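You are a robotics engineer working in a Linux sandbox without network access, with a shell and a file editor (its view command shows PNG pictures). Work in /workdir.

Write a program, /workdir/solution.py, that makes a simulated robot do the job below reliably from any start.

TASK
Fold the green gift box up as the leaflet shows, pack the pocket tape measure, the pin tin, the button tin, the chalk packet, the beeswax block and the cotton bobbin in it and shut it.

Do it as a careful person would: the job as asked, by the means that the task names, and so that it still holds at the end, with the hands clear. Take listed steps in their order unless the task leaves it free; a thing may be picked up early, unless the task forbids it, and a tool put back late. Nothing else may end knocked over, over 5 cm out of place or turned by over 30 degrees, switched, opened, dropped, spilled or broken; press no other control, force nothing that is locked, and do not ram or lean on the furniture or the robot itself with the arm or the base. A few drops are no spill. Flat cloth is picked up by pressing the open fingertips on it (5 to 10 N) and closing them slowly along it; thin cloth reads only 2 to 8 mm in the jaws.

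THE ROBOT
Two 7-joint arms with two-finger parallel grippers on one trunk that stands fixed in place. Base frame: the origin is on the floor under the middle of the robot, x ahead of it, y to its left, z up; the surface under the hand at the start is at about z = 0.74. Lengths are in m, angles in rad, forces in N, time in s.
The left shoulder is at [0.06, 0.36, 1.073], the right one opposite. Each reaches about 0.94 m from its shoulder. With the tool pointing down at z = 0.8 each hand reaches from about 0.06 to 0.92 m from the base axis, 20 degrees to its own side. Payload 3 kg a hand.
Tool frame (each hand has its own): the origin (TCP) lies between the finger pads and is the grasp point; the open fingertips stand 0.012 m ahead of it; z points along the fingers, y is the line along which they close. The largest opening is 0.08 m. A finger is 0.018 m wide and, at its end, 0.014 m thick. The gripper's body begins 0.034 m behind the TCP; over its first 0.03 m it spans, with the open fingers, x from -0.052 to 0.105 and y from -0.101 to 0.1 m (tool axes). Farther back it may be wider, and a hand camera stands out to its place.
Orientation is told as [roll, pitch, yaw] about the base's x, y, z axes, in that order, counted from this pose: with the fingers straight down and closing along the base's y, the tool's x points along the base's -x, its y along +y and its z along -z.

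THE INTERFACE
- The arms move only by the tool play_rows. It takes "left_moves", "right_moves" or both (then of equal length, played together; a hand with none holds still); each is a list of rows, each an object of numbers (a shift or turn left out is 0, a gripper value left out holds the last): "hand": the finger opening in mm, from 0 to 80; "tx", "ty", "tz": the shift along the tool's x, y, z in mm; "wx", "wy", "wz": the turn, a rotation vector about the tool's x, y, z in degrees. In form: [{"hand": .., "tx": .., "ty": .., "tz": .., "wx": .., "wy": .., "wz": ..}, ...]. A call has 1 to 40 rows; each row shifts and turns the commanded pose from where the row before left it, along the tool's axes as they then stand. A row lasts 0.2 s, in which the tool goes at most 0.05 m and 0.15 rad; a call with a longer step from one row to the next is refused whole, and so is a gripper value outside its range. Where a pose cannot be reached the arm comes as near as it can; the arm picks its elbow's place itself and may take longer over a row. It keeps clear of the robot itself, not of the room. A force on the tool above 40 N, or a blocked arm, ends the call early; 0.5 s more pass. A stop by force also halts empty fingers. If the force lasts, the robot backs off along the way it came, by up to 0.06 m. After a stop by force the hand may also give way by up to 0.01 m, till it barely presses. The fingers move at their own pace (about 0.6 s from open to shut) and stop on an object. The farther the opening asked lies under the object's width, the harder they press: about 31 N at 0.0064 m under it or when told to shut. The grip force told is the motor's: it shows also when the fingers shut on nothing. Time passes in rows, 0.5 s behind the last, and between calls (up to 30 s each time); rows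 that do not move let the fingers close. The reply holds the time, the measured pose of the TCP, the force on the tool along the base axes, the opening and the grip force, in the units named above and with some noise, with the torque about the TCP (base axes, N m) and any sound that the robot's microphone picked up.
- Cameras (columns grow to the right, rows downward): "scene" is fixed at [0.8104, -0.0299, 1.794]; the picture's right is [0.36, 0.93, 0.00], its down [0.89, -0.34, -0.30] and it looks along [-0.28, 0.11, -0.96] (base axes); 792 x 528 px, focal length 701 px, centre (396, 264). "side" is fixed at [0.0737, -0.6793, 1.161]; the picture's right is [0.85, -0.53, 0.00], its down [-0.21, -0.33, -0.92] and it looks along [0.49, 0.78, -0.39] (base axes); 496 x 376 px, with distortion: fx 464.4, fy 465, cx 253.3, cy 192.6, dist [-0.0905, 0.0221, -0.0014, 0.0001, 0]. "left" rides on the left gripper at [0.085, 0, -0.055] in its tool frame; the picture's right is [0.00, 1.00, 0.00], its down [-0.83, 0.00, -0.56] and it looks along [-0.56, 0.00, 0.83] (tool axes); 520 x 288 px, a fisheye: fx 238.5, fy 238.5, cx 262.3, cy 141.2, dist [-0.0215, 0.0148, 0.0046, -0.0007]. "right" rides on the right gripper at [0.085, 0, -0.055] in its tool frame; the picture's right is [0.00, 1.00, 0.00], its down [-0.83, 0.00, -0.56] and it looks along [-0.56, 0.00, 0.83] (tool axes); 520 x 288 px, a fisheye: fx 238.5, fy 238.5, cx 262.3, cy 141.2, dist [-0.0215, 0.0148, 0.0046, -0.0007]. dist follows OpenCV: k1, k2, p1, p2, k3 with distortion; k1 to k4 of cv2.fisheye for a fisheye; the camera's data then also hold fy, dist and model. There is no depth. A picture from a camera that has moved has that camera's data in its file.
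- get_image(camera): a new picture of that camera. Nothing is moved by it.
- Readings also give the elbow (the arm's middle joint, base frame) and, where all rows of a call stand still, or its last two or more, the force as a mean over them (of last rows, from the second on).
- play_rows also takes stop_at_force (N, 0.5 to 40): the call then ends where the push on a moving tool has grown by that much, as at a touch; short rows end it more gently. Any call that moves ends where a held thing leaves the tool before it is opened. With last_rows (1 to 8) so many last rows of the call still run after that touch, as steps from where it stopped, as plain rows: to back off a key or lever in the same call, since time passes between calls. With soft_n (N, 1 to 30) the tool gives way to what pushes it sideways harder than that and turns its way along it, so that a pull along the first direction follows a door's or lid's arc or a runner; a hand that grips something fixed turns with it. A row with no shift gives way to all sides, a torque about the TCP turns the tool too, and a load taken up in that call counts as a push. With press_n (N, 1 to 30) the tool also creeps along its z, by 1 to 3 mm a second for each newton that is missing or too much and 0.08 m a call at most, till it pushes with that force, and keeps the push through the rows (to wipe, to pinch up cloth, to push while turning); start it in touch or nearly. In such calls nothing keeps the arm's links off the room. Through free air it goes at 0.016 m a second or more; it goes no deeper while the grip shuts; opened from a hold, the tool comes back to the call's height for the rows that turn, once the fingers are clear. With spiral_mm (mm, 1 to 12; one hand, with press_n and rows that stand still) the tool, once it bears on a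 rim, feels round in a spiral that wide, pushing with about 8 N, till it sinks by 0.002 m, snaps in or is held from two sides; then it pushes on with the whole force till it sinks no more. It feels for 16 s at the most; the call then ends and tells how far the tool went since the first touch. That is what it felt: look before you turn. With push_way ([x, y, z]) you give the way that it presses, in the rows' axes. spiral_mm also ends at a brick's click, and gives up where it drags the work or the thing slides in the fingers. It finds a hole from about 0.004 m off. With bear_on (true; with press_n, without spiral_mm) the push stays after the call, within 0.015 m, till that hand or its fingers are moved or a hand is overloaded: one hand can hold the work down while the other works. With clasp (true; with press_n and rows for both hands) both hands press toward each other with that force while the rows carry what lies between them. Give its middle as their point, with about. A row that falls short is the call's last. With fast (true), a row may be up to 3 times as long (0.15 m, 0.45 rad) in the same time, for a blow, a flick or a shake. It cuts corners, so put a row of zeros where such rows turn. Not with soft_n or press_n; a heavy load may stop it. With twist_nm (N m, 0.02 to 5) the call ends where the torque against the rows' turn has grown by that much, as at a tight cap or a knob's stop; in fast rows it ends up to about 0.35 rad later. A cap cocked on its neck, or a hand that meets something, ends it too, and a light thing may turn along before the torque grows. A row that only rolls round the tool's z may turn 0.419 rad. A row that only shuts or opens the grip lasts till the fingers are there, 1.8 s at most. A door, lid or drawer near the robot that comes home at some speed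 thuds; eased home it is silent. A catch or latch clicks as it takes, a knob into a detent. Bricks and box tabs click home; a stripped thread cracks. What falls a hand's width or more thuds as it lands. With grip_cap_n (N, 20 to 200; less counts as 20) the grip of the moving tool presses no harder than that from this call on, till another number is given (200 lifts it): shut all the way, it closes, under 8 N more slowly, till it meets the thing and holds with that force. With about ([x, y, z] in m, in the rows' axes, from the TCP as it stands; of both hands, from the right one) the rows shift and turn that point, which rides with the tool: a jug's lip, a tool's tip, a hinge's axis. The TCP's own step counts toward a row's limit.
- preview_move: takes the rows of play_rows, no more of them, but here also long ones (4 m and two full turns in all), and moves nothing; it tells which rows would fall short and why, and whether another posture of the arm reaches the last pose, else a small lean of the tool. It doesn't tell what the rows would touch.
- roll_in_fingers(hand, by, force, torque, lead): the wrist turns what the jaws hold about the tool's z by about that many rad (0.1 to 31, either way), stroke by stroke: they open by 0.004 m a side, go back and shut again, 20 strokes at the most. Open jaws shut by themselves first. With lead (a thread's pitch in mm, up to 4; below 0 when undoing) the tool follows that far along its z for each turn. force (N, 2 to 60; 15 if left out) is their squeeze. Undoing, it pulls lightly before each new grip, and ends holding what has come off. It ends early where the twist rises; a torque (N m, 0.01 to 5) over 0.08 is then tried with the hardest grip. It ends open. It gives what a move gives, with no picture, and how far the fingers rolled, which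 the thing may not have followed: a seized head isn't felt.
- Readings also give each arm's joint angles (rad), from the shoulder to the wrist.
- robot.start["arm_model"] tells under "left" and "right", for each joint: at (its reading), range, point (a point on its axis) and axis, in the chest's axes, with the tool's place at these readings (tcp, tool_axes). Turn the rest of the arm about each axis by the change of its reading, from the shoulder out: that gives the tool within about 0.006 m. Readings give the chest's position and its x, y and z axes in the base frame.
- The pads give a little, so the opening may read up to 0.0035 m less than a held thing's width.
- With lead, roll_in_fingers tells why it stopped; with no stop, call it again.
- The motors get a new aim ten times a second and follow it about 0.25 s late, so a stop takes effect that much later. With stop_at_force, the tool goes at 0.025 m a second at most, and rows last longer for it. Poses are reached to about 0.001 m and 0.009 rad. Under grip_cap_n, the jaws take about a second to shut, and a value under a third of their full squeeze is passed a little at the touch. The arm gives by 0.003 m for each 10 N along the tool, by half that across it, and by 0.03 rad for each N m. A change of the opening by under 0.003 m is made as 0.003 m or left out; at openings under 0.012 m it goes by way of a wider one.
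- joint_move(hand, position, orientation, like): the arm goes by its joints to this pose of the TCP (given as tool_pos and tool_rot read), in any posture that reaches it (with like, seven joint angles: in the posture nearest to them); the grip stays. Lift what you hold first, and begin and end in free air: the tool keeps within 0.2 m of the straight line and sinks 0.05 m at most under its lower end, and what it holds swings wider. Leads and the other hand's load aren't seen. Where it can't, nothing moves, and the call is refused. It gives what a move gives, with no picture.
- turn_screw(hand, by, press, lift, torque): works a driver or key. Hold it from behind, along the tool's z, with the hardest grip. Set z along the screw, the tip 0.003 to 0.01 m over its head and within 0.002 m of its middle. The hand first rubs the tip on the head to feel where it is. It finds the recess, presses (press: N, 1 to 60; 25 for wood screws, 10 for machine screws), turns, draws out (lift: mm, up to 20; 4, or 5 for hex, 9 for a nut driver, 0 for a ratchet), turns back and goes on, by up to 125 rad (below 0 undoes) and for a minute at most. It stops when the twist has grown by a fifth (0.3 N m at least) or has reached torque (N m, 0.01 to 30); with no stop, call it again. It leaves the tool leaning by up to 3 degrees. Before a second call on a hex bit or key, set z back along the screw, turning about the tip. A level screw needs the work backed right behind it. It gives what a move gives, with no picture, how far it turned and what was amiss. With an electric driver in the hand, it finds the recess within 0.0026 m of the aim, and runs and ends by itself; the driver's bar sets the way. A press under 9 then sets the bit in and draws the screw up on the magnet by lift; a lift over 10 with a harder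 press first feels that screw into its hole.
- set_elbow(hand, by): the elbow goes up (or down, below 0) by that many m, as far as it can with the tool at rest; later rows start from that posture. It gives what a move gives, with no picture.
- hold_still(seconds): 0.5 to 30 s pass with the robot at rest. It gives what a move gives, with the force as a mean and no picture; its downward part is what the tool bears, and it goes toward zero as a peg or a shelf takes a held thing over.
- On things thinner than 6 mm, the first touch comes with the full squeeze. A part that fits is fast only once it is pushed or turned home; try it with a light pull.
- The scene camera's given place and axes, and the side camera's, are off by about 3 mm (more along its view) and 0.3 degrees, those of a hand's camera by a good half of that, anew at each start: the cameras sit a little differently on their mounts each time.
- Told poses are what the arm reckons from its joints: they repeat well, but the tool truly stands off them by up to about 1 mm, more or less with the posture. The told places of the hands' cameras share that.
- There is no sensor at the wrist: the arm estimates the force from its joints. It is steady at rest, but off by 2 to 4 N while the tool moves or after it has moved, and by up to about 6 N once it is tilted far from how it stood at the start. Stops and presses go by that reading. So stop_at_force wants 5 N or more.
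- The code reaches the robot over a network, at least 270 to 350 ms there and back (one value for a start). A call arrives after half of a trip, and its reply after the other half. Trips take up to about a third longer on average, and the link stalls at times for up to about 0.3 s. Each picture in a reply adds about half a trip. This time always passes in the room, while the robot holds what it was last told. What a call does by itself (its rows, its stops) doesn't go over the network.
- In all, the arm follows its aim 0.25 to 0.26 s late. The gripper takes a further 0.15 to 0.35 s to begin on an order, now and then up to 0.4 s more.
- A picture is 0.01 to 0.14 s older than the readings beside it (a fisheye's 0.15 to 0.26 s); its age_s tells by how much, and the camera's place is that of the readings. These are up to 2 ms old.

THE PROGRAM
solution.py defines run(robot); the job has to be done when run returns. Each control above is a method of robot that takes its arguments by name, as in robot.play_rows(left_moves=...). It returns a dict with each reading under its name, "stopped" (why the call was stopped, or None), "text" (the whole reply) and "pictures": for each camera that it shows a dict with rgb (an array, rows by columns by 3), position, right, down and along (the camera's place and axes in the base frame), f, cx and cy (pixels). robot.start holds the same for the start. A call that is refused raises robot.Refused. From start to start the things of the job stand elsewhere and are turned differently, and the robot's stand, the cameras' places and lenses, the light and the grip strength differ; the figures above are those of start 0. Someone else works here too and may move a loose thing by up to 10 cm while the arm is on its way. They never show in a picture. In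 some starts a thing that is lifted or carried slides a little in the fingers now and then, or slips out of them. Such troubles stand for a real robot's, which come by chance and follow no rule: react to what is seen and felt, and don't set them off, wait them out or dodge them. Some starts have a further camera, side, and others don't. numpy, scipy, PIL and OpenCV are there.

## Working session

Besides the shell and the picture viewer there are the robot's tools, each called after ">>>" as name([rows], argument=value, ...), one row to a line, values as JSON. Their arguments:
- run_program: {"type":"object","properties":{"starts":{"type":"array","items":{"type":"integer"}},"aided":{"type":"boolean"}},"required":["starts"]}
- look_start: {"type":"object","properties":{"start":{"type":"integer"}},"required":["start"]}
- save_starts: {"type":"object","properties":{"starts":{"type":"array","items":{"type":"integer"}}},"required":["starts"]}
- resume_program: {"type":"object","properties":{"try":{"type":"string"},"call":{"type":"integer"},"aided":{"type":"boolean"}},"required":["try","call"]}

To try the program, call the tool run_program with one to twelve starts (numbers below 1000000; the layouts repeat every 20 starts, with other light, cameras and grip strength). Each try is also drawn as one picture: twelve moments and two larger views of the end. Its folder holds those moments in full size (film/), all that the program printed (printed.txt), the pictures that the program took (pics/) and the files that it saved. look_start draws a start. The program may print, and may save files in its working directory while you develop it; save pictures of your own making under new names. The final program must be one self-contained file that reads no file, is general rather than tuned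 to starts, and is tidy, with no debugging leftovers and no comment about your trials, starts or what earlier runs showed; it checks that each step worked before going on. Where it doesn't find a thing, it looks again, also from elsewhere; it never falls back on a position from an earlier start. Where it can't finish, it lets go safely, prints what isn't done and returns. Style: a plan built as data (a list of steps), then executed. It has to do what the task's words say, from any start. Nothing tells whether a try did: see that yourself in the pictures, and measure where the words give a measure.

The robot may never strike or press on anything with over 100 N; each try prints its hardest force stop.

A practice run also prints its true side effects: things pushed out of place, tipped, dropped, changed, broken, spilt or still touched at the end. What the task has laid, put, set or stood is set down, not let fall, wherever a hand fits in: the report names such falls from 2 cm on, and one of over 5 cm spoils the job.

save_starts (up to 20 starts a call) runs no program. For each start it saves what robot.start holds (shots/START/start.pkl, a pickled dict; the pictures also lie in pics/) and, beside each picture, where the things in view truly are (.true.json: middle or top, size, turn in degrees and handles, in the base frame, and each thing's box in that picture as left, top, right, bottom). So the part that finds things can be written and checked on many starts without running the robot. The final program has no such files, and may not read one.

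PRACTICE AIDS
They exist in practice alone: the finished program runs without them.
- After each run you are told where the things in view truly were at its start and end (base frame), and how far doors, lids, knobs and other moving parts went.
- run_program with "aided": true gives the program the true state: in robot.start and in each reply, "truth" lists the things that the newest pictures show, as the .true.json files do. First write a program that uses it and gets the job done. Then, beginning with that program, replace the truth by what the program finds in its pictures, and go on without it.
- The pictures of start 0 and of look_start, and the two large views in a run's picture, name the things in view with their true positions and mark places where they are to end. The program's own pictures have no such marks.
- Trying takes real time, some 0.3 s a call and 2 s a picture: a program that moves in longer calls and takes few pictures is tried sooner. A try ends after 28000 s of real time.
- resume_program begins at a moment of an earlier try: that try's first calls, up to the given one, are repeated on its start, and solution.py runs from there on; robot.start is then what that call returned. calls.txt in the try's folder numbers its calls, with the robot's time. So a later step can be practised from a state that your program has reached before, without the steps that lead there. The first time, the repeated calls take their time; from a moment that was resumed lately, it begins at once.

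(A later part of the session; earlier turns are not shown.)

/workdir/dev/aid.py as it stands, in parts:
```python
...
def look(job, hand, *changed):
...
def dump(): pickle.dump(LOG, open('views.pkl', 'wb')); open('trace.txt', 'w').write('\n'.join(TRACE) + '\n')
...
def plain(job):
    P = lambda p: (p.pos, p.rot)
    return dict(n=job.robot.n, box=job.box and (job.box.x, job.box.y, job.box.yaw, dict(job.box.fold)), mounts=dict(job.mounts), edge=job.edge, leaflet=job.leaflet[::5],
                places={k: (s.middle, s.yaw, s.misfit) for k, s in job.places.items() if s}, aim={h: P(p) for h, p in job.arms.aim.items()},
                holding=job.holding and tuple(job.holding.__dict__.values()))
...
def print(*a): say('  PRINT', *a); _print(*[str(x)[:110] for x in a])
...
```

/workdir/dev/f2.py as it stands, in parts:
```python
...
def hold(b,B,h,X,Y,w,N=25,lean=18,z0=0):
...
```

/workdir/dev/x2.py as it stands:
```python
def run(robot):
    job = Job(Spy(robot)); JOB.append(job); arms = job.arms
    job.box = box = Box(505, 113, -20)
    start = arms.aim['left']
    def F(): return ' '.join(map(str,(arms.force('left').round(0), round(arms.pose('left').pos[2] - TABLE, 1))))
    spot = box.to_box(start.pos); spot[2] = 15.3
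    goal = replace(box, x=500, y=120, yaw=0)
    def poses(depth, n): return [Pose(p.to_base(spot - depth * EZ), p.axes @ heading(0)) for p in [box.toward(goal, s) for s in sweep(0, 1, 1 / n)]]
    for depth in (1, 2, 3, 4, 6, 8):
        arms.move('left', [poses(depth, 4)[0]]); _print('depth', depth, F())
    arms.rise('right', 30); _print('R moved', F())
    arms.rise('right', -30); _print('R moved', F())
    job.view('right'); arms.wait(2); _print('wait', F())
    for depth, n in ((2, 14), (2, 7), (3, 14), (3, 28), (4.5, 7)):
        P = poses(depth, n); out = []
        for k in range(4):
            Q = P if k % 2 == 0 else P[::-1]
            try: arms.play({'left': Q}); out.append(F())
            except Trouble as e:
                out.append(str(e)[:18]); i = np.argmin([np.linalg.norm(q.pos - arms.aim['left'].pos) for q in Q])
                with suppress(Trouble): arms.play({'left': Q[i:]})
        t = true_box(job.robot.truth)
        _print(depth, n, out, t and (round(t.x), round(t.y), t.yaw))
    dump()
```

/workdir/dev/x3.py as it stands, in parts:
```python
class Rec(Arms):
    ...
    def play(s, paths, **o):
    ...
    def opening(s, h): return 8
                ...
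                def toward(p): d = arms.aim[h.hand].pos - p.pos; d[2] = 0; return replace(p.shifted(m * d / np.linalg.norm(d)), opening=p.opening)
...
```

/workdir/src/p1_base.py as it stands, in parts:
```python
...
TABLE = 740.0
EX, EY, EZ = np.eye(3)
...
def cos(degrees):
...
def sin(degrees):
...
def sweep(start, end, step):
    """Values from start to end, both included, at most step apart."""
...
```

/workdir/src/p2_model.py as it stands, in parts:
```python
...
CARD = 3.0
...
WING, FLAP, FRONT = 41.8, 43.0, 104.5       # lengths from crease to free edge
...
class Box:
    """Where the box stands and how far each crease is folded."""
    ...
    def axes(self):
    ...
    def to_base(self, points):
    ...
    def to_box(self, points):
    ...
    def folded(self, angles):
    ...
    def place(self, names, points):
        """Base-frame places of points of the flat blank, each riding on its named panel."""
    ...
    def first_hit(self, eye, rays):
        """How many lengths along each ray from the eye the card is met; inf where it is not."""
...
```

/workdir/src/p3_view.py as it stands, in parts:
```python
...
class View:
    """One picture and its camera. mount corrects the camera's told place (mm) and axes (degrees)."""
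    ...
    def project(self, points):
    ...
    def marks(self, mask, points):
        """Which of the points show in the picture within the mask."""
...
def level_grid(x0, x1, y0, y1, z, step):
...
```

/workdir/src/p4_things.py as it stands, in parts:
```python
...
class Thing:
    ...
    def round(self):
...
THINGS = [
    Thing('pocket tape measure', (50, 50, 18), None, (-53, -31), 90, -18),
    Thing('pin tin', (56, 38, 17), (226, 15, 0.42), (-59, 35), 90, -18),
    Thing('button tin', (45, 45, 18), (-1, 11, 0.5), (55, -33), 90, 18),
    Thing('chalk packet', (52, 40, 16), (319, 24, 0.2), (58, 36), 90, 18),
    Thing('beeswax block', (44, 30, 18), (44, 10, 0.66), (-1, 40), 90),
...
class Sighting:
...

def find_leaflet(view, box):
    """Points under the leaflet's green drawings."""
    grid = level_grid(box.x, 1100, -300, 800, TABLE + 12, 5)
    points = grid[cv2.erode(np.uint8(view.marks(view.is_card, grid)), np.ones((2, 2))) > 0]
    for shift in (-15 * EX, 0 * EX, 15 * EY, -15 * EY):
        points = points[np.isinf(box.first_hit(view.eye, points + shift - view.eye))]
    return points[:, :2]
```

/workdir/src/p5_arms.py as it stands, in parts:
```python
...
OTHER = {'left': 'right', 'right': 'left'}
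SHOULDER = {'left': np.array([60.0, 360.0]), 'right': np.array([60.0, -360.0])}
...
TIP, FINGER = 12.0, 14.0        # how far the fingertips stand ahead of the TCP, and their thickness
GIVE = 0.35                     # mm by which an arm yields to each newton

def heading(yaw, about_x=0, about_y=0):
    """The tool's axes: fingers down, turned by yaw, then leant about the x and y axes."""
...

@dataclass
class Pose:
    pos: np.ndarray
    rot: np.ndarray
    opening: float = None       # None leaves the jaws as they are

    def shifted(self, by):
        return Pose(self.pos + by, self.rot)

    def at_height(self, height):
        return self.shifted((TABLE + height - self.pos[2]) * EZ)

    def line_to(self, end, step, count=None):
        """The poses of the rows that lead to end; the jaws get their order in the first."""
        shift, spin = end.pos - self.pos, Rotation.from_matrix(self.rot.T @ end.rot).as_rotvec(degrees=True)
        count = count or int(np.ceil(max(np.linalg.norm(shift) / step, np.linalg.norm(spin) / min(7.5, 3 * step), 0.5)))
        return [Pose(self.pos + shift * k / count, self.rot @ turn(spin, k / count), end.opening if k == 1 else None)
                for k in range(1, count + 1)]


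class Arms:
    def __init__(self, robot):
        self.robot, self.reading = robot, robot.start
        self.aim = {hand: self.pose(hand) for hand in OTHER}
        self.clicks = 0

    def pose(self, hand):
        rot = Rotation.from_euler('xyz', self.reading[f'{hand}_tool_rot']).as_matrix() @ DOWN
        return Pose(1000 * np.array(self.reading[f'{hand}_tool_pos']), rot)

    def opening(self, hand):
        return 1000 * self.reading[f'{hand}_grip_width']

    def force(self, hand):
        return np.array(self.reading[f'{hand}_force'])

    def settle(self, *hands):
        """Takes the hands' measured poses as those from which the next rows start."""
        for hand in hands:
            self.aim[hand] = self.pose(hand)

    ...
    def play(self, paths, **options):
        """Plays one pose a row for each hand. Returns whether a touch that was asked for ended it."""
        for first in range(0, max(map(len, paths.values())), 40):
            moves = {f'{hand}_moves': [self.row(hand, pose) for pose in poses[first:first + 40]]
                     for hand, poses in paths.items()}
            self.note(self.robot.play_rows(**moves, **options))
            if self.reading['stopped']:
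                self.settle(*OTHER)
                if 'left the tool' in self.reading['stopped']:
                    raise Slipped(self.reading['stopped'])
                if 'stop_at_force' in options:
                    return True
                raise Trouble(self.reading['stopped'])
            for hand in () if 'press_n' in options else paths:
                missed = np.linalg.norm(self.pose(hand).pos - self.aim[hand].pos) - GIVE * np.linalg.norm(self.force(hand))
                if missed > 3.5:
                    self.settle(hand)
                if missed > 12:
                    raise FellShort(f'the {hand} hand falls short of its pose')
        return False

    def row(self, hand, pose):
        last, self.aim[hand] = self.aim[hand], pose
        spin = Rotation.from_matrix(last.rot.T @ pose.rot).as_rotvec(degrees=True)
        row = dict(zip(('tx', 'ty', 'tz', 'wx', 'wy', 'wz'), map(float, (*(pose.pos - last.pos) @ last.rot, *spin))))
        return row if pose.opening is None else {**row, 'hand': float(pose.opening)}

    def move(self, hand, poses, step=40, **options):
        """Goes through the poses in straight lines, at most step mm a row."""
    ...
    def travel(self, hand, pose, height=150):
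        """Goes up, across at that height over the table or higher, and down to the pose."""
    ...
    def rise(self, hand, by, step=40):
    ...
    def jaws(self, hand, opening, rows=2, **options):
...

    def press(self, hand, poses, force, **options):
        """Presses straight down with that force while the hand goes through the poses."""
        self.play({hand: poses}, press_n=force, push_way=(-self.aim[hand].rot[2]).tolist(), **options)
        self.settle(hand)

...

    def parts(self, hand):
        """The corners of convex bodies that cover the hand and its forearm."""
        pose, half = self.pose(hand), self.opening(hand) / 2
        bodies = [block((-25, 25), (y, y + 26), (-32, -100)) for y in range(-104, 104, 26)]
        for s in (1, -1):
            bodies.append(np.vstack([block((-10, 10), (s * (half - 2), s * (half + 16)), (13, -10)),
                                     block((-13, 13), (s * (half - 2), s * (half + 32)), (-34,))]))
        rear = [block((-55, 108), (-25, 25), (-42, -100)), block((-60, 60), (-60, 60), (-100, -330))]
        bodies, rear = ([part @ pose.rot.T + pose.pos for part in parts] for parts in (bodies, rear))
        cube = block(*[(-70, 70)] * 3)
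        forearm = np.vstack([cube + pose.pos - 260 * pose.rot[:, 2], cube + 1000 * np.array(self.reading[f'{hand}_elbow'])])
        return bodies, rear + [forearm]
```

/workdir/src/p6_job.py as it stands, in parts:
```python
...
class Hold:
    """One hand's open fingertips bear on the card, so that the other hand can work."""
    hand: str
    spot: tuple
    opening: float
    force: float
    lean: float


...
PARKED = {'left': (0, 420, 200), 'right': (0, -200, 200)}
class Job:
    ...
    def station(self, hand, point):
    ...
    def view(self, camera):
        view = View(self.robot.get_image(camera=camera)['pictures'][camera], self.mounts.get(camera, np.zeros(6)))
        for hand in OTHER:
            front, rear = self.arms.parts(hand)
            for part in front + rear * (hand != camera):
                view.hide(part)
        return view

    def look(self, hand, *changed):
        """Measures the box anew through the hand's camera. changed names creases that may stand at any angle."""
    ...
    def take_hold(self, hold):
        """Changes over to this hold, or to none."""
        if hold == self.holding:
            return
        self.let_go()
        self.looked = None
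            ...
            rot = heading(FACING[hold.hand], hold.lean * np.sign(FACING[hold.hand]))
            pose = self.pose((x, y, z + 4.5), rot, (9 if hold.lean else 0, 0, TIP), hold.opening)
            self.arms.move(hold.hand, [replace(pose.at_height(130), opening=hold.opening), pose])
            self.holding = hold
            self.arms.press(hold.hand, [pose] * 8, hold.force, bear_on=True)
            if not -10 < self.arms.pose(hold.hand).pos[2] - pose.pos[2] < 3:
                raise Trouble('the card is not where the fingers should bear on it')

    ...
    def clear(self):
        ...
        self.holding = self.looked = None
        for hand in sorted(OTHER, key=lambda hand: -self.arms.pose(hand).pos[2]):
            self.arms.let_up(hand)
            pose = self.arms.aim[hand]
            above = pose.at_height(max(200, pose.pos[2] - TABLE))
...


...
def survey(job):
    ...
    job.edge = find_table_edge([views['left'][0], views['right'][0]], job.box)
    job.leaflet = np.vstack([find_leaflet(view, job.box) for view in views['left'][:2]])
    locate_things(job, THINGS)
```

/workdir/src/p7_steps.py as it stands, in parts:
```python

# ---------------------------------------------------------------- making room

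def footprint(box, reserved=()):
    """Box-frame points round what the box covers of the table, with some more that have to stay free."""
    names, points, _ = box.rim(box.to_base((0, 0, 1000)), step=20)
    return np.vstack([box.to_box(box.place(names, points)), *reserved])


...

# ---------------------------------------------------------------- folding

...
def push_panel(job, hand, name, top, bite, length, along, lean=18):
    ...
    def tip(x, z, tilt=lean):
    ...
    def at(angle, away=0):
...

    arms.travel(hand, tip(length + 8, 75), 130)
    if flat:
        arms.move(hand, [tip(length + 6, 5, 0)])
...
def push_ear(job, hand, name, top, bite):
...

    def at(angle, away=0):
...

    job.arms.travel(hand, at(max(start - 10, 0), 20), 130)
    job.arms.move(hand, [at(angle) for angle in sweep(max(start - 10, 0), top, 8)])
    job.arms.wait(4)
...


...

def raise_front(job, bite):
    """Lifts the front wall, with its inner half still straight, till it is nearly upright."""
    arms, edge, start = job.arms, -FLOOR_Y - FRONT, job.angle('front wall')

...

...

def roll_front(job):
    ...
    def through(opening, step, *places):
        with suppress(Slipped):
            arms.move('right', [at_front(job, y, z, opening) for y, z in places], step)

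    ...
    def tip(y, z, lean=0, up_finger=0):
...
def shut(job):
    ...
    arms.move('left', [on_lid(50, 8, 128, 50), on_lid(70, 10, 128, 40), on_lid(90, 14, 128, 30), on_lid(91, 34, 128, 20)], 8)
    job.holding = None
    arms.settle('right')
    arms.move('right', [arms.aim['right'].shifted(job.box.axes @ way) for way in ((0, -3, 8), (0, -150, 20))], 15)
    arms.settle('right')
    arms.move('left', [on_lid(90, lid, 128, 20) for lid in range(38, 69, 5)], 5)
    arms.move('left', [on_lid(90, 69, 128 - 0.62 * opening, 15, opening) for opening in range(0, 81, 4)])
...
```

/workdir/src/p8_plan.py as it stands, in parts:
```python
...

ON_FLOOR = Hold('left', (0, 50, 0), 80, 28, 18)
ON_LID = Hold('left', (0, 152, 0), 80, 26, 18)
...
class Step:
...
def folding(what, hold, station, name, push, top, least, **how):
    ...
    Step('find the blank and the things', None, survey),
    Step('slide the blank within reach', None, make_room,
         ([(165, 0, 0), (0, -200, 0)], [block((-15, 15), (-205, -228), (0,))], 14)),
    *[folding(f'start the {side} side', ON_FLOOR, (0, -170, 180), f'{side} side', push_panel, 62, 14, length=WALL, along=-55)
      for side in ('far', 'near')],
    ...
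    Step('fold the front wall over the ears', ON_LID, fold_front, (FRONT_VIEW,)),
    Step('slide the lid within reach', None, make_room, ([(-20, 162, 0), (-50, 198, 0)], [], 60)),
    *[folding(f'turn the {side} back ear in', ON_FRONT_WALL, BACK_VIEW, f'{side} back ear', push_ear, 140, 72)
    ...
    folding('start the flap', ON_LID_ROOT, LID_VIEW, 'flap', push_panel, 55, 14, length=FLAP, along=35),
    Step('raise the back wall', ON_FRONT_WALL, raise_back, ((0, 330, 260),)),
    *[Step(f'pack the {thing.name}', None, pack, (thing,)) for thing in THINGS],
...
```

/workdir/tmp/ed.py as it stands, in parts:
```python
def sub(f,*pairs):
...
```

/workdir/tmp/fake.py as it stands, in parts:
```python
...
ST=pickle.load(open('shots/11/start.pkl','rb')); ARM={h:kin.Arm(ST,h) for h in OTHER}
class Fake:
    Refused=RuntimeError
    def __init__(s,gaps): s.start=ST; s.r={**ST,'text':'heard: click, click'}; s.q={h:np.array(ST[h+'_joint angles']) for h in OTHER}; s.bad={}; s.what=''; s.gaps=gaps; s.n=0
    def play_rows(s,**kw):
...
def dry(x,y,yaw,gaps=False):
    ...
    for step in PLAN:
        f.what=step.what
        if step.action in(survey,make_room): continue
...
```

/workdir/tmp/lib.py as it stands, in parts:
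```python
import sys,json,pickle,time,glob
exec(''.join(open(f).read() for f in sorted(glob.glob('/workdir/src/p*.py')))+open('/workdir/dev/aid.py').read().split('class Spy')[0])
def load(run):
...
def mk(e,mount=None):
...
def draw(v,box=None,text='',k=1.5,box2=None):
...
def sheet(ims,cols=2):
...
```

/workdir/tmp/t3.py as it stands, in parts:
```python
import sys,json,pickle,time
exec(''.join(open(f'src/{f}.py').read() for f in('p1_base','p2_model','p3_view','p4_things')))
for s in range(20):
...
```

```bash
cd /workdir; cat tmp/ed.py; cat > tmp/e1.py <<'E'
exec(open('tmp/ed.py').read())
import re
def cut(f,a,b,new):
    p=f'src/{f}.py'; s=open(p).read(); i=s.index(a); j=s.index(b,i); open(p,'w').write(s[:i]+new+s[j:])
sub('p5_arms',"GIVE = 0.35                     # mm by which an arm yields to each newton","GIVE = 0.33, 0.55               # mm by which an arm yields to each newton, at the least and at the most",
"""        self.clicks = 0
""","""        self.ordered = {}           # the opening that each gripper was last told
        self.clicks = 0
""",
"""                self.settle(*OTHER)
""","""                self.settle(*OTHER)
                self.ordered.clear()
""",
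"""            for hand in () if 'press_n' in options else paths:
                missed = np.linalg.norm(self.pose(hand).pos - self.aim[hand].pos) - GIVE * np.linalg.norm(self.force(hand))""",
"""            for hand in paths:
                missed = np.linalg.norm(self.pose(hand).pos - self.aim[hand].pos) - GIVE[1] * np.linalg.norm(self.force(hand))""",
"""        return row if pose.opening is None else {**row, 'hand': float(pose.opening)}
""","""        if pose.opening not in (None, self.ordered.get(hand)):
            row['hand'] = self.ordered[hand] = float(pose.opening)
        return row
""")
cut('p5_arms',"    def press(self","    def parts(self",'''    def bear(self, hand, force):
        """Lowers or lifts the hand's aim till the fingers bear on what is under them with that force."""
        for _ in range(6):
            missing = force - self.force(hand)[2]
            if abs(missing) < 2:
                break
            self.rise(hand, -missing * GIVE[0], 3)

    def let_up(self, hand):
        """Eases off what the hand bears on. A stop on the way has taken the push off, too."""
        clear = self.pose(hand).pos[2] + 12
        for _ in range(3):
            with suppress(Trouble):
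                return self.rise(hand, clear - self.aim[hand].pos[2], 5)

''')
sub('p6_job',"""    spot: tuple
    opening: float
""","""    spot: tuple
""",
"""            pose = self.pose((x, y, z + 4.5), rot, (9 if hold.lean else 0, 0, TIP), hold.opening)
            self.arms.move(hold.hand, [replace(pose.at_height(130), opening=hold.opening), pose])
            self.holding = hold
            self.arms.press(hold.hand, [pose] * 8, hold.force, bear_on=True)
""","""            pose = self.pose((x, y, z + CARD + 2), rot, (9, 0, TIP))
            self.arms.move(hold.hand, [replace(pose.at_height(130), opening=80), pose.shifted(12 * EZ), pose])
            self.holding = hold
            self.arms.bear(hold.hand, hold.force)
""",
"""        for hand in sorted(OTHER, key=lambda hand: -self.arms.pose(hand).pos[2]):
            self.arms.let_up(hand)
""","""        for hand in OTHER:
            if 2 < self.arms.opening(hand) < 60:
                with suppress(Trouble):
                    self.arms.jaws(hand, self.arms.opening(hand) + 18, 4)
        for hand in sorted(OTHER, key=lambda hand: -self.arms.pose(hand).pos[2]):
            self.arms.let_up(hand)
""")
cut('p7_steps',"def footprint(","# ---------------------------------------------------------------- folding",'''@dataclass
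class Room:
    """What some steps ask of the box's place, as points of the box frame."""
    right: list         # over which the right wrist has to reach
    left: list          # over which the left wrist has to come, though it can't fold up close to its shoulder
    hands: list         # to which the hands' bodies stand out toward the leaflet
    fingers: list       # where the fingers come down on the table


def best_place(job, room, later):
    """Where the box gives that room, and if it can the later rooms too; None if it stands well enough."""
    box = job.box
    names, points, _ = box.rim(box.to_base((0, 0, 1000)), step=20)
    outline = box.to_box(box.place(names, points))[:, :2]
    middles = np.array([place.middle for place in job.places.values()])
    radii = np.array([thing.radius for thing in THINGS if thing.name in job.places])

    def on_table(place, spots):
        return np.reshape(spots, (-1, 2)) @ place.axes[:2, :2].T + (place.x, place.y)

    def overlap(place, gap, more=()):
        return max(0, gap - (cdist(on_table(place, [*outline, *more]), middles) - radii).min())

    def lack(place, room, spare=0):
        rim = job.edge[abs(job.edge[:, 1] - place.y) < 200, 0]
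        edge = np.median(rim) if len(rim) > 10 else box.x - 100
        right, left = (np.linalg.norm(on_table(place, getattr(room, hand)) - SHOULDER[hand], axis=1) for hand in ('right', 'left'))
        hands = on_table(place, room.hands)
        leaflet = (hands[:, :1] - job.leaflet[:, 0])[abs(hands[:, 1:] - job.leaflet[:, 1]) < 70].max(initial=-100)
        excess = [right.max() - 788, 266 - left.min(), edge + 92 - place.x, leaflet + 15, 3 * (abs(place.yaw) - 14)]
        return np.maximum(np.add(excess, spare), 0).sum() + overlap(place, 8 + spare, room.fingers)

    def cost(place):
        return (8 * lack(place, room) + lack(place, room, 15) + 0.3 * sum(lack(place, other, 15) for other in later)
                + 0.3 * abs(place.yaw) + 0.02 * np.hypot(place.x - box.x, place.y - box.y))

    def passable(place):
        return all(overlap(box.toward(place, share), 4) <= overlap(box, 4) for share in np.linspace(0, 1, 9))

    if lack(box, room) < 2:
        return None
    places = [replace(box, x=x, y=y, yaw=yaw)
              for x in range(390, 601, 10) for y in range(30, 331, 10) for yaw in range(-12, 13, 4)]
    best = next(filter(passable, sorted(places, key=cost)), box)
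    return best if lack(best, room) + 4 < lack(box, room) else None


def make_room(job, room, *later):
    """Slides the box to where the next steps can be done, with two fingertips of the left hand on the far wing."""
    arms = job.arms
    for _ in range(4):
        if not best_place(job, room, later):
            return
        job.take_hold(None)
        job.station('right', PARKED['right'])
        job.station('left', SLIDE_VIEW)
        job.look('left')
        box, goal = job.box, best_place(job, room, later) or job.box
        start = job.pose((103, 214, CARD + 2), heading(0), opening=76)
        arms.travel('left', start)
        arms.bear('left', 8)
        spot = box.to_box(arms.aim['left'].pos)
        rows = max(np.linalg.norm(goal.to_base(spot) - box.to_base(spot)) / 6, abs(goal.yaw - box.yaw) / 1.5, 4)
        way = [box.toward(goal, share) for share in sweep(0, 1.04, 1 / rows)]
        with suppress(Trouble):
            arms.play({'left': [Pose(place.to_base(spot), place.axes @ heading(0)) for place in way]})
        job.box = min(way, key=lambda place: np.linalg.norm(place.to_base(spot) - arms.pose('left').pos))
        arms.let_up('left')
        job.station('left', SLIDE_VIEW)
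        job.look('left')


''')
sub('p7_steps',"""# ---------------------------------------------------------------- making room

""","""# ---------------------------------------------------------------- making room

SLIDE_VIEW = (0, 130, 220)


""",
"""    arms.travel(hand, tip(length + 8, 75), 130)
""","""    arms.travel(hand, tip(length + 8, 75), 90)
""",
"""    job.arms.travel(hand, at(max(start - 10, 0), 20), 130)
""","""    job.arms.travel(hand, at(max(start - 10, 0), 20), 100)
""",
"""        with suppress(Slipped):
            arms.move('right', [job.pose((0, y, 6)""","""        with suppress(Trouble):
            arms.move('right', [job.pose((0, y, 6)""",
"""            raise_front(job, bite)
""","""            arms.bear('left', job.holding.force)
            raise_front(job, bite)
            arms.bear('left', 10)
""",
"""    job.holding = None
    arms.settle('right')
    arms.move('right', [arms.aim['right'].shifted(job.box.axes @ way) for way in ((0, -3, 8), (0, -150, 20))], 15)
    arms.settle('right')
""","""    job.holding = None
    arms.move('right', [arms.pose('right').shifted(job.box.axes @ way) for way in ((0, -3, 8), (0, -150, 20))], 15)
""")
cut('p8_plan',"ON_FLOOR =","@dataclass",'''ON_FLOOR = Hold('left', (0, 56, 0), 28, 24)
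ON_LID = Hold('left', (0, 152, 0), 26, 18)
ON_LID_ROOT = Hold('right', (0, 165, 0), 27, 16)
ON_FRONT_WALL = Hold('right', (0, -79, 50), 18, 30)

FRONT_VIEW, BACK_VIEW, LID_VIEW = (0, -90, 190), (0, 170, 190), (0, 330, 190)

ROOM_FOR_TRAY = Room([(162, -55), (0, -210)], [(0, 130)], [(265, -55), (265, 0)], [(x, y) for x in (-10, 10) for y in (-205, -222)])
ROOM_FOR_NEAR_WING = Room([(0, 98)], [(-150, 135), (-151, 316), (-145, 250)], [(170, 214)], [])
ROOM_FOR_FAR_WING = Room([(0, 98)], [(0, 250)], [(255, 250)], [])


''')
cut('p8_plan',"    Step('slide the blank","    *[folding(f'start",'''    Step('slide the blank within reach', None, make_room, (ROOM_FOR_TRAY, ROOM_FOR_NEAR_WING, ROOM_FOR_FAR_WING)),
''')
cut('p8_plan',"    Step('slide the lid","    Step('raise the back",'''    Step('slide the near wing within reach', None, make_room, (ROOM_FOR_NEAR_WING, ROOM_FOR_FAR_WING)),
    *[folding(f'turn the {side} back ear in', ON_FRONT_WALL, BACK_VIEW, f'{side} back ear', push_ear, 140, 72)
      for side in ('near', 'far')],
    folding('crease the near wing', ON_LID_ROOT, LID_VIEW, 'near wing', push_panel, 161, 88, length=WING, along=250),
    Step('slide the far wing within reach', ON_LID_ROOT, make_room, (ROOM_FOR_FAR_WING,)),
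    folding('crease the far wing', ON_LID_ROOT, LID_VIEW, 'far wing', push_panel, 161, 88, length=WING, along=250),
    folding('start the flap', ON_LID_ROOT, LID_VIEW, 'flap', push_panel, 55, 14, length=FLAP, along=0),
''')
E
python tmp/e1.py; ./mk.py T; cat > tmp/pl.py <<'E'
exec(open('tmp/lib.py').read())
class J: pass
for d in sorted(glob.glob('/workdir/runs/078*')):
    st=pickle.load(open(d+'/states.pkl','rb'))[1]; j=J(); j.box=Box(*st['box']); j.edge=st['edge']; j.leaflet=st['leaflet']; j.places={k:Sighting(*v) for k,v in st['places'].items()}
    o=[d[-3:],f'{j.box.x:.0f},{j.box.y:.0f},{j.box.yaw:.0f}']; t=time.time()
    for r,l,f in ((ROOM_FOR_TRAY,(ROOM_FOR_NEAR_WING,ROOM_FOR_FAR_WING),{}),(ROOM_FOR_NEAR_WING,(ROOM_FOR_FAR_WING,),{'near side':90,'far side':90,'near front ear':90,'far front ear':90,'front wall':90,'wall top':88,'inner wall':92}),(ROOM_FOR_FAR_WING,(),{'near back ear':84,'far back ear':84,'near wing':90})):
        j.box=j.box.folded(f); g=best_place(j,r,l); o.append(g and f'{g.x},{g.y},{g.yaw}'); j.box=g or j.box
        b=j.box; P=lambda s:np.reshape(s,(-1,2))@b.axes[:2,:2].T+(b.x,b.y)
        o.append(f"(R{np.linalg.norm(P(r.right)-SHOULDER['right'],axis=1).max():.0f} L{np.linalg.norm(P(r.left)-SHOULDER['left'],axis=1).min():.0f})")
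    print(*o,f'edge {np.median(j.edge[:,0]):.0f}',f'{time.time()-t:.1f}s')
E
python tmp/pl.py
```

```text
def sub(f,*pairs):
    f='/workdir/src/'+f+'.py' if '/' not in f else f
    s=open(f).read()
    for a,b in zip(pairs[::2],pairs[1::2]):
        assert a in s,a
        s=s.replace(a,b)
    open(f,'w').write(s)
100 571,202,-5 470,230,-8 (R761 L428) 490,180,0 (R769 L284) None (R769 L436) edge 284 6.5s
101 546,172,33 490,190,0 (R772 L432) None (R778 L282) None (R778 L437) edge 284 3.8s
102 577,107,1 490,120,-4 (R719 L453) None (R724 L303) None (R724 L448) edge 335 3.8s
104 503,112,-20 500,120,0 (R737 L454) None (R726 L295) None (R726 L440) edge 332 3.9s
106 467,35,12 410,80,-8 (R620 L398) 490,80,0 (R689 L281) None (R689 L431) edge 236 6.4s
108 391,111,7 None (R662 L337) 490,110,0 (R712 L285) None (R712 L430) edge 233 2.8s
110 543,229,-51 470,180,-8 (R729 L431) None (R765 L281) None (R765 L450) edge 335 3.8s
113 603,269,30 500,230,-8 (R784 L458) 550,140,0 (R773 L346) None (R773 L491) edge 428 6.2s
115 636,103,8 540,60,0 (R739 L509) None (R706 L329) None (R706 L483) edge 332 3.3s
116 511,208,19 410,230,-4 (R730 L359) 500,180,4 (R771 L284) None (R771 L428) edge 284 5.8s
117 463,270,-9 None (R782 L424) 470,190,-8 (R773 L281) None (R773 L452) edge 329 2.7s
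119 464,166,8 None (R755 L393) 490,170,0 (R761 L285) None (R761 L434) edge 314 2.8s
```

```bash
cd /workdir; cat > tmp/lf.py <<'E'
exec(open('tmp/lib.py').read())
ims=[]
for s,(cx,cy,yaw) in ((106,(759,191,-79)),(116,(771,280,-83)),(102,(844,187,-79))):
    d=glob.glob(f'/workdir/runs/078_start{s}')[0]; st=pickle.load(open(d+'/states.pkl','rb'))[1]; l=st['leaflet']
    a=np.array([cos(yaw),sin(yaw)]); n=np.array([-a[1],a[0]]); f=np.array([cx,cy])-96.5*n
    print(s,'front ends',(f+210*a).round(),(f-210*a).round(),[(y,int(l[abs(l[:,1]-y)<35,0].min(initial=9999)),int(f[0]+(y-f[1])*a[0]/a[1])) for y in range(-70,500,70)])
    L=load(f'078_start{s}')
    if s!=102:
        for e in L[1:4]: ims.append(draw(mk(e),None,f"{s} {e['cam']} {e['n']}",1))
sheet(ims,3)
E
python tmp/lf.py
```

```text
106 front ends [704. -34.] [624. 379.] [(-70, 892, 711), (0, 712, 697), (70, 702, 684), (140, 727, 670), (210, 687, 657), (280, 802, 643), (350, 1002, 629), (420, 712, 616), (490, 9999, 602)]
116 front ends [701.  60.] [650. 477.] [(-70, 960, 716), (0, 935, 708), (70, 745, 699), (140, 705, 690), (210, 745, 682), (280, 695, 673), (350, 705, 665), (420, 9999, 656), (490, 9999, 647)]
102 front ends [789. -38.] [709. 375.] [(-70, 1036, 795), (0, 791, 782), (70, 786, 768), (140, 786, 754), (210, 766, 741), (280, 781, 727), (350, 991, 714), (420, 9999, 700), (490, 9999, 686)]
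```

View /workdir/tmp/a.jpg

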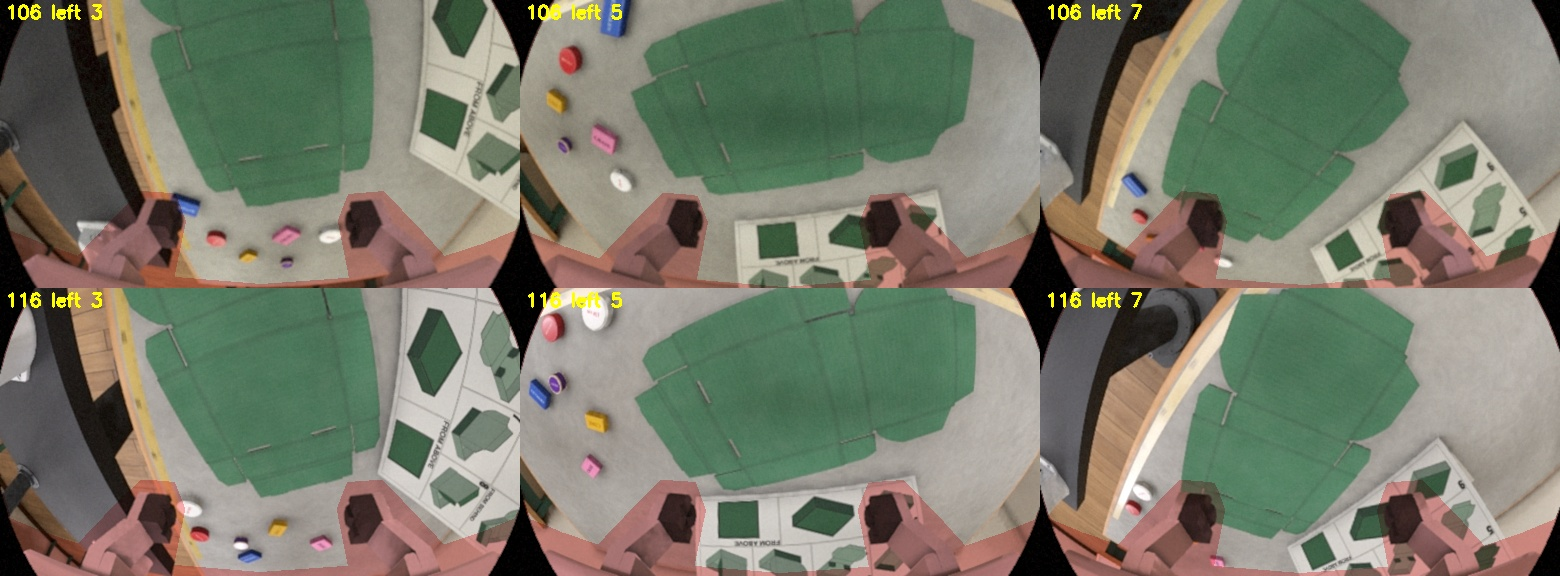

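```bash
cd /workdir; cat > tmp/e2.py <<'E'
exec(open('tmp/ed.py').read())
def cut(f,a,b,new):
    p=f'src/{f}.py'; s=open(p).read(); i=s.index(a); j=s.index(b,i) if b else len(s); open(p,'w').write(s[:i]+new+s[j:])
cut('p4_things','def find_leaflet',None,'''def find_leaflet(views, box):
    """Points round the leaflet's green drawings, as cast on the table."""
    grid = level_grid(box.x, 1100, -300, 800, TABLE + 12, 5)
    drawn = []
    for view in views:
        points = grid[cv2.erode(np.uint8(view.marks(view.is_card, grid)), np.ones((3, 3))) > 0]
        for shift in (-15 * EX, 0 * EX, 15 * EY, -15 * EY):
            points = points[np.isinf(box.first_hit(view.eye, points + shift - view.eye))]
        drawn += list(points[:, :2] - (5, 0))
    corners = cv2.convexHull(np.float32(drawn))[:, 0] if drawn else np.zeros((0, 2))
    return np.linspace(corners, np.roll(corners, 1, 0), 20).reshape(-1, 2)
''')
sub('p6_job',"np.vstack([find_leaflet(view, job.box) for view in views['left'][:2]])","find_leaflet(views['left'], job.box)")
sub('/workdir/dev/aid.py',"job.leaflet[::5]","job.leaflet")
E
python tmp/e2.py; cat > tmp/lf.py <<'E'
exec(open('tmp/lib.py').read())
TR={106:(759,191,-79),116:(771,280,-83),102:(844,187,-79),115:(905,130,-84)}
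for d in sorted(glob.glob('/workdir/runs/078*')):
    s=int(d[-3:]); S=pickle.load(open(d+'/states.pkl','rb')); st=S[1]; L=[e for e in load(f'078_start{s}') if e['cam']=='left' and e['n']<st['n']][-3:]
    l=find_leaflet([mk(e,st['mounts']['left']) for e in L],Box(*st['box'])); st['leaflet']=l; pickle.dump(S,open(d+'/states.pkl','wb'))
    o=[int(l[abs(l[:,1]-y)<20,0].min(initial=0 if 0 else 9999)) for y in range(-70,500,70)]
    if s in TR:
        cx,cy,yaw=TR[s]; a=np.array([cos(yaw),sin(yaw)]); n=np.array([-a[1],a[0]]); f=np.array([cx,cy])-96.5*n
        print(s,o,'  minus true',[v-int(f[0]+(y-f[1])*a[0]/a[1]) for v,y in zip(o,range(-70,500,70))])
    else: print(s,o)
E
python tmp/lf.py; python tmp/pl.py
```

```text
100 [808, 798, 788, 786, 786, 792, 9999, 9999, 9999]
101 [9999, 820, 806, 795, 790, 790, 791, 9999, 9999]
102 [869, 787, 775, 766, 761, 764, 772, 9999, 9999]   minus true [74, 5, 7, 12, 20, 37, 58, 9299, 9313]
104 [793, 805, 827, 855, 889, 944, 9999, 9999, 9999]
106 [843, 707, 695, 687, 682, 684, 687, 9999, 9999]   minus true [132, 10, 11, 17, 25, 41, 58, 9383, 9397]
108 [750, 758, 779, 807, 842, 887, 9999, 9999, 9999]
110 [855, 823, 828, 849, 875, 909, 971, 9999, 9999]
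113 [9999, 9999, 9999, 942, 902, 923, 946, 982, 1019]
115 [851, 829, 824, 821, 825, 831, 998, 9999, 9999]   minus true [23, 8, 10, 15, 26, 39, 214, 9222, 9229]
116 [982, 855, 739, 700, 695, 690, 698, 711, 9999]   minus true [266, 147, 40, 10, 13, 17, 33, 55, 9352]
117 [9999, 9999, 850, 831, 825, 823, 825, 828, 9999]
119 [1004, 886, 867, 852, 847, 844, 859, 9999, 9999]
100 571,202,-5 470,230,-8 (R761 L428) 490,180,0 (R769 L284) None (R769 L436) edge 284 6.5s
101 546,172,33 490,190,0 (R772 L432) None (R778 L282) None (R778 L437) edge 284 3.4s
102 577,107,1 460,130,-4 (R701 L421) None (R715 L273) None (R715 L418) edge 335 3.3s
104 503,112,-20 500,120,0 (R737 L454) None (R726 L295) None (R726 L440) edge 332 3.8s
106 467,35,12 390,80,-4 (R615 L371) 500,180,4 (R771 L284) None (R771 L428) edge 236 6.5s
108 391,111,7 None (R662 L337) 490,110,0 (R712 L285) None (R712 L430) edge 233 2.5s
110 543,229,-51 470,180,-8 (R729 L431) None (R765 L281) None (R765 L450) edge 335 3.0s
113 603,269,30 500,230,-8 (R784 L458) 550,140,0 (R773 L346) None (R773 L491) edge 428 5.3s
115 636,103,8 520,100,0 (R742 L478) None (R723 L314) None (R723 L460) edge 332 3.3s
116 511,208,19 400,230,0 (R734 L340) 500,180,4 (R771 L284) 420,190,0 (R741 L369) edge 284 8.3s
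117 463,270,-9 None (R782 L424) 470,190,-8 (R773 L281) None (R773 L452) edge 329 2.7s
119 464,166,8 None (R755 L393) 490,170,0 (R761 L285) None (R761 L434) edge 314 2.4s
```

```bash
cd /workdir; cat > tmp/e2.py <<'E'
exec(open('tmp/ed.py').read())
def cut(f,a,b,new):
    p=f'src/{f}.py'; s=open(p).read(); i=s.index(a); j=s.index(b,i) if b else len(s); open(p,'w').write(s[:i]+new+s[j:])
cut('p4_things','def find_leaflet',None,'''def find_leaflet(views, box):
    """Points round the leaflet as cast on the table: round its green drawings and the dark lines near them."""
    grid = level_grid(box.x, 1100, -300, 800, TABLE, 4)
    drawings, lines = [], []
    for view in views:
        dark = cv2.morphologyEx(view.hsv[..., 2], cv2.MORPH_BLACKHAT, np.ones((5, 5))) > 0.1
        dark &= cv2.dilate(np.uint8(view.hsv[..., 1] > 0.35), np.ones((11, 11))) == 0
        green = cv2.erode(np.uint8(view.marks(view.is_card, grid)), np.ones((3, 3))) > 0
        for found, points in ((drawings, grid[green]), (lines, grid[view.marks(dark, grid)])):
            for shift in (-15 * EX, 0 * EX, 15 * EY, -15 * EY):
                points = points[np.isinf(box.first_hit(view.eye, points + shift - view.eye))]
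            found += list(points[:, :2])
    if not drawings:
        return np.zeros((0, 2))
    hull = cv2.convexHull(np.float32(drawings))
    near = [point for point in lines if cv2.pointPolygonTest(hull, tuple(point), True) > -65]
    corners = cv2.convexHull(np.float32(drawings + near))[:, 0]
    return np.linspace(corners, np.roll(corners, 1, 0), 20).reshape(-1, 2)
''')
E
python tmp/e2.py; python tmp/lf.py; python tmp/pl.py
```

```text
100 [793, 780, 770, 758, 747, 743, 867, 9999, 9999]
101 [882, 800, 787, 773, 761, 749, 746, 9999, 9999]
102 [822, 773, 761, 749, 735, 723, 722, 9999, 9999]   minus true [27, -9, -7, -5, -6, -4, 8, 9299, 9313]
104 [772, 786, 802, 818, 837, 879, 9999, 9999, 9999]
106 [791, 690, 675, 663, 652, 640, 641, 672, 773]   minus true [80, -7, -9, -7, -5, -3, 12, 56, 171]
108 [722, 736, 751, 769, 793, 837, 1021, 9999, 9999]
110 [799, 799, 812, 826, 844, 859, 896, 9999, 9999]
113 [9999, 9999, 988, 870, 879, 899, 921, 940, 991]
115 [821, 814, 807, 800, 793, 788, 918, 9999, 9999]   minus true [-7, -7, -7, -6, -6, -4, 134, 9222, 9229]
116 [868, 767, 693, 684, 675, 667, 662, 673, 694]   minus true [152, 59, -6, -6, -7, -6, -3, 17, 47]
117 [9999, 937, 824, 812, 800, 789, 783, 786, 811]
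119 [947, 861, 843, 825, 810, 800, 861, 969, 9999]
100 571,202,-5 440,240,0 (R769 L380) 490,180,0 (R769 L284) None (R769 L436) edge 284 6.4s
101 546,172,33 450,240,-4 (R765 L399) 500,180,4 (R771 L284) None (R771 L428) edge 284 6.5s
102 577,107,1 450,130,-4 (R693 L411) None (R709 L264) 450,180,0 (R748 L396) edge 335 7.8s
104 503,112,-20 490,110,0 (R723 L446) None (R712 L285) None (R712 L430) edge 332 2.8s
106 467,35,12 390,100,-8 (R616 L372) 410,30,-12 (R611 L266) 390,30,8 (R581 L306) edge 236 6.8s
108 391,111,7 None (R662 L337) 490,110,0 (R712 L285) None (R712 L430) edge 233 2.4s
110 543,229,-51 470,180,-8 (R729 L431) None (R765 L281) None (R765 L450) edge 335 3.3s
113 603,269,30 500,230,-8 (R784 L458) 550,140,0 (R773 L346) None (R773 L491) edge 428 6.1s
115 636,103,8 500,100,0 (R726 L459) None (R711 L294) None (R711 L440) edge 332 3.4s
116 511,208,19 390,240,-8 (R712 L348) 500,190,8 (R775 L268) 410,220,4 (R760 L350) edge 284 7.8s
117 463,270,-9 None (R782 L424) 450,90,-8 (R680 L281) None (R680 L425) edge 329 2.6s
119 464,166,8 None (R755 L393) 490,170,0 (R761 L285) None (R761 L434) edge 314 2.8s
```

```bash
cd /workdir; cat > tmp/lf2.py <<'E'
exec(open('tmp/lib.py').read())
ims=[]
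for s,(cx,cy,yaw) in ((6,(759,191,-79)),(16,(771,280,-83))):
    st=pickle.load(open(f'shots/{s}/start.pkl','rb'))
    for cam in ('scene','side'):
        if cam not in st['pictures']: continue
        v=View(st['pictures'][cam]); im=np.array(v.picture['rgb'])[:,:,::-1].copy()
        a=np.array([cos(yaw),sin(yaw),0]); n=np.array([-a[1],a[0],0]); c=np.array([cx,cy,740.])
        for sa in (1,-1):
            for sn,z in ((-1,0),(1,265)): cv2.circle(im,tuple(np.int32(v.project(c+210*sa*a+96.5*sn*n+z*EZ))),4,(0,0,255),1)
        ims.append(im)
sheet(ims,2)
E
python tmp/lf2.py
```

```text
(no output)
```

View /workdir/tmp/a.jpg

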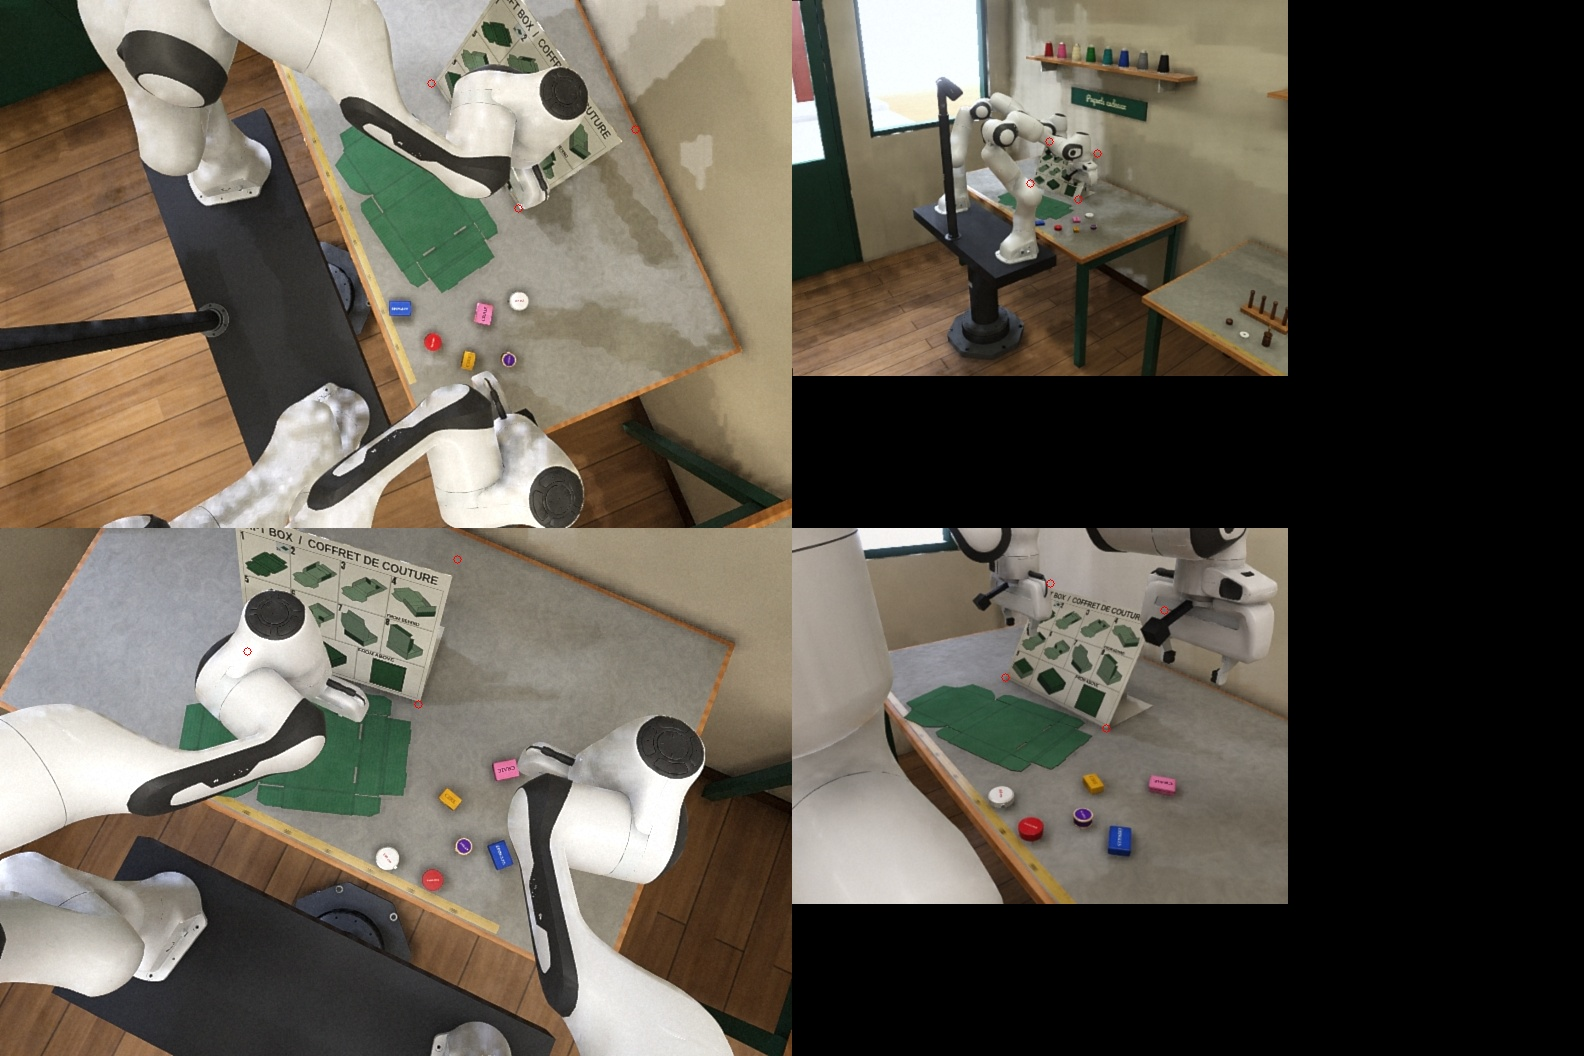

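```bash
cd /workdir; cat > tmp/e2.py <<'E'
exec(open('tmp/ed.py').read())
sub('p7_steps',"""    middles = np.array([place.middle for place in job.places.values()])
    radii = np.array([thing.radius for thing in THINGS if thing.name in job.places])
""","""    about = [(*job.places[thing.name].middle, thing.radius) for thing in THINGS if thing.name in job.places]
    about = np.array(about + [(*point, 6) for point in job.leaflet[::2]])
""","middles) - radii).min())\n\n    def lack","about[:, :2]) - about[:, 2]).min())\n\n    def lack",
"job.leaflet[:, 1]) < 70]","job.leaflet[:, 1]) < 45]","leaflet + 15,","leaflet + 10,")
sub('p8_plan',"[(265, -55), (265, 0)]","[(238, -65), (238, 0)]","[(170, 214)], [])","[(135, 214)], [])","[(255, 250)]","[(226, 255)]")
E
python tmp/e2.py; python tmp/pl.py
```

```text
100 571,202,-5 470,230,-8 (R761 L428) 490,180,0 (R769 L284) None (R769 L436) edge 284 12.1s
101 546,172,33 490,190,0 (R772 L432) None (R778 L282) None (R778 L437) edge 284 5.7s
102 577,107,1 480,150,0 (R739 L428) None (R739 L278) None (R739 L422) edge 335 6.2s
104 503,112,-20 500,120,0 (R737 L454) None (R726 L295) None (R726 L440) edge 332 6.5s
106 467,35,12 390,160,0 (R677 L337) 510,180,8 (R772 L276) 440,210,0 (R769 L393) edge 236 15.0s
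108 391,111,7 None (R662 L337) 490,110,0 (R712 L285) None (R712 L430) edge 233 5.6s
110 543,229,-51 470,180,-8 (R729 L431) None (R765 L281) None (R765 L450) edge 335 7.3s
113 603,269,30 500,230,-8 (R784 L458) 550,140,0 (R773 L346) None (R773 L491) edge 428 11.2s
115 636,103,8 530,100,0 (R751 L488) None (R730 L324) None (R730 L470) edge 332 5.6s
116 511,208,19 410,230,-4 (R730 L359) 500,180,4 (R771 L284) 420,190,0 (R741 L369) edge 284 15.3s
117 463,270,-9 None (R782 L424) 470,190,-8 (R773 L281) None (R773 L452) edge 329 5.5s
119 464,166,8 None (R755 L393) 490,170,0 (R761 L285) None (R761 L434) edge 314 5.4s
```

```bash
cd /workdir; cat > tmp/e2.py <<'E'
exec(open('tmp/ed.py').read())
sub('p7_steps',"""        if not best_place(job, room, later):
            return
""","""        goal = best_place(job, room, later)
        if not goal:
            return
""","box, goal = job.box, best_place(job, room, later) or job.box\n        start","box = job.box\n        start",
"for x in range(390, 601, 10) for y in range(30, 331, 10)","for x in range(390, 591, 10) for y in range(45, 301, 15)")
sub('p8_plan',"(0, 56, 0), 28, 24","(0, 58, 0), 28, 22","(0, 165, 0), 27, 16","(0, 152, 0), 27, 18","[(0, 98)]","[(0, 93)]")
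E
python tmp/e2.py; python tmp/pl.py; sed -i "s/s.start=ST; /s.start=ST; /; s/f.what=step.what/f.what=step.what/" tmp/fake.py; ./mk.py T; timeout 500 python tmp/fake.py 490 150 0
```

```text
100 571,202,-5 470,240,-8 (R768 L428) 490,180,0 (R765 L284) None (R765 L436) edge 284 7.5s
101 546,172,33 490,195,0 (R775 L431) None (R778 L282) None (R778 L438) edge 284 3.9s
102 577,107,1 480,150,0 (R739 L428) None (R735 L278) None (R735 L422) edge 335 4.1s
104 503,112,-20 500,120,0 (R737 L454) None (R722 L295) None (R722 L440) edge 332 4.3s
106 467,35,12 390,150,0 (R670 L340) 520,180,8 (R774 L286) 440,210,0 (R764 L393) edge 236 8.7s
108 391,111,7 None (R662 L337) 490,105,0 (R704 L285) None (R704 L430) edge 233 2.9s
110 543,229,-51 470,180,-8 (R729 L431) None (R761 L281) None (R761 L450) edge 335 3.5s
113 603,269,30 510,240,-12 (R787 L477) 540,150,0 (R771 L337) None (R771 L482) edge 428 6.3s
115 636,103,8 530,105,0 (R753 L486) None (R730 L325) None (R730 L470) edge 332 3.4s
116 511,208,19 410,225,-4 (R726 L359) 500,180,4 (R767 L284) 420,195,0 (R741 L370) edge 284 8.9s
117 463,270,-9 None (R782 L424) 470,195,-8 (R773 L280) None (R773 L452) edge 329 3.0s
119 464,166,8 None (R755 L393) 490,165,0 (R753 L286) None (R753 L434) edge 314 3.0s
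[490.0, 150.0, 0.0] {'start the far side T': 'the card is not where the fingers should bear on it', 'stand the near side up T': 'the card is not where the fingers should bear on it', 'turn the near back ear in T': 'the card is not where the fingers should bear on it', 'turn the far back ear in gap': (15, 'body', 'black'), 'crease the near wing T': 'the card is not where the fingers should bear on it', 'raise the back wall T': 'the card is not where the fingers should bear on it', 'shut the lid T': 'the card is not where the fingers should bear on it'}
```

```bash
cd /workdir; sed -i 's/^class Fake:/Arms.bear=lambda *a:None\nclass Fake:/' tmp/fake.py; timeout 500 python tmp/fake.py 490 150 0; ./mk.py T
```

```text
[490.0, 150.0, 0.0] {'turn the near back ear in gap': (17, 'body', 'black'), 'turn the far back ear in gap': (15, 'body', 'black')}
```

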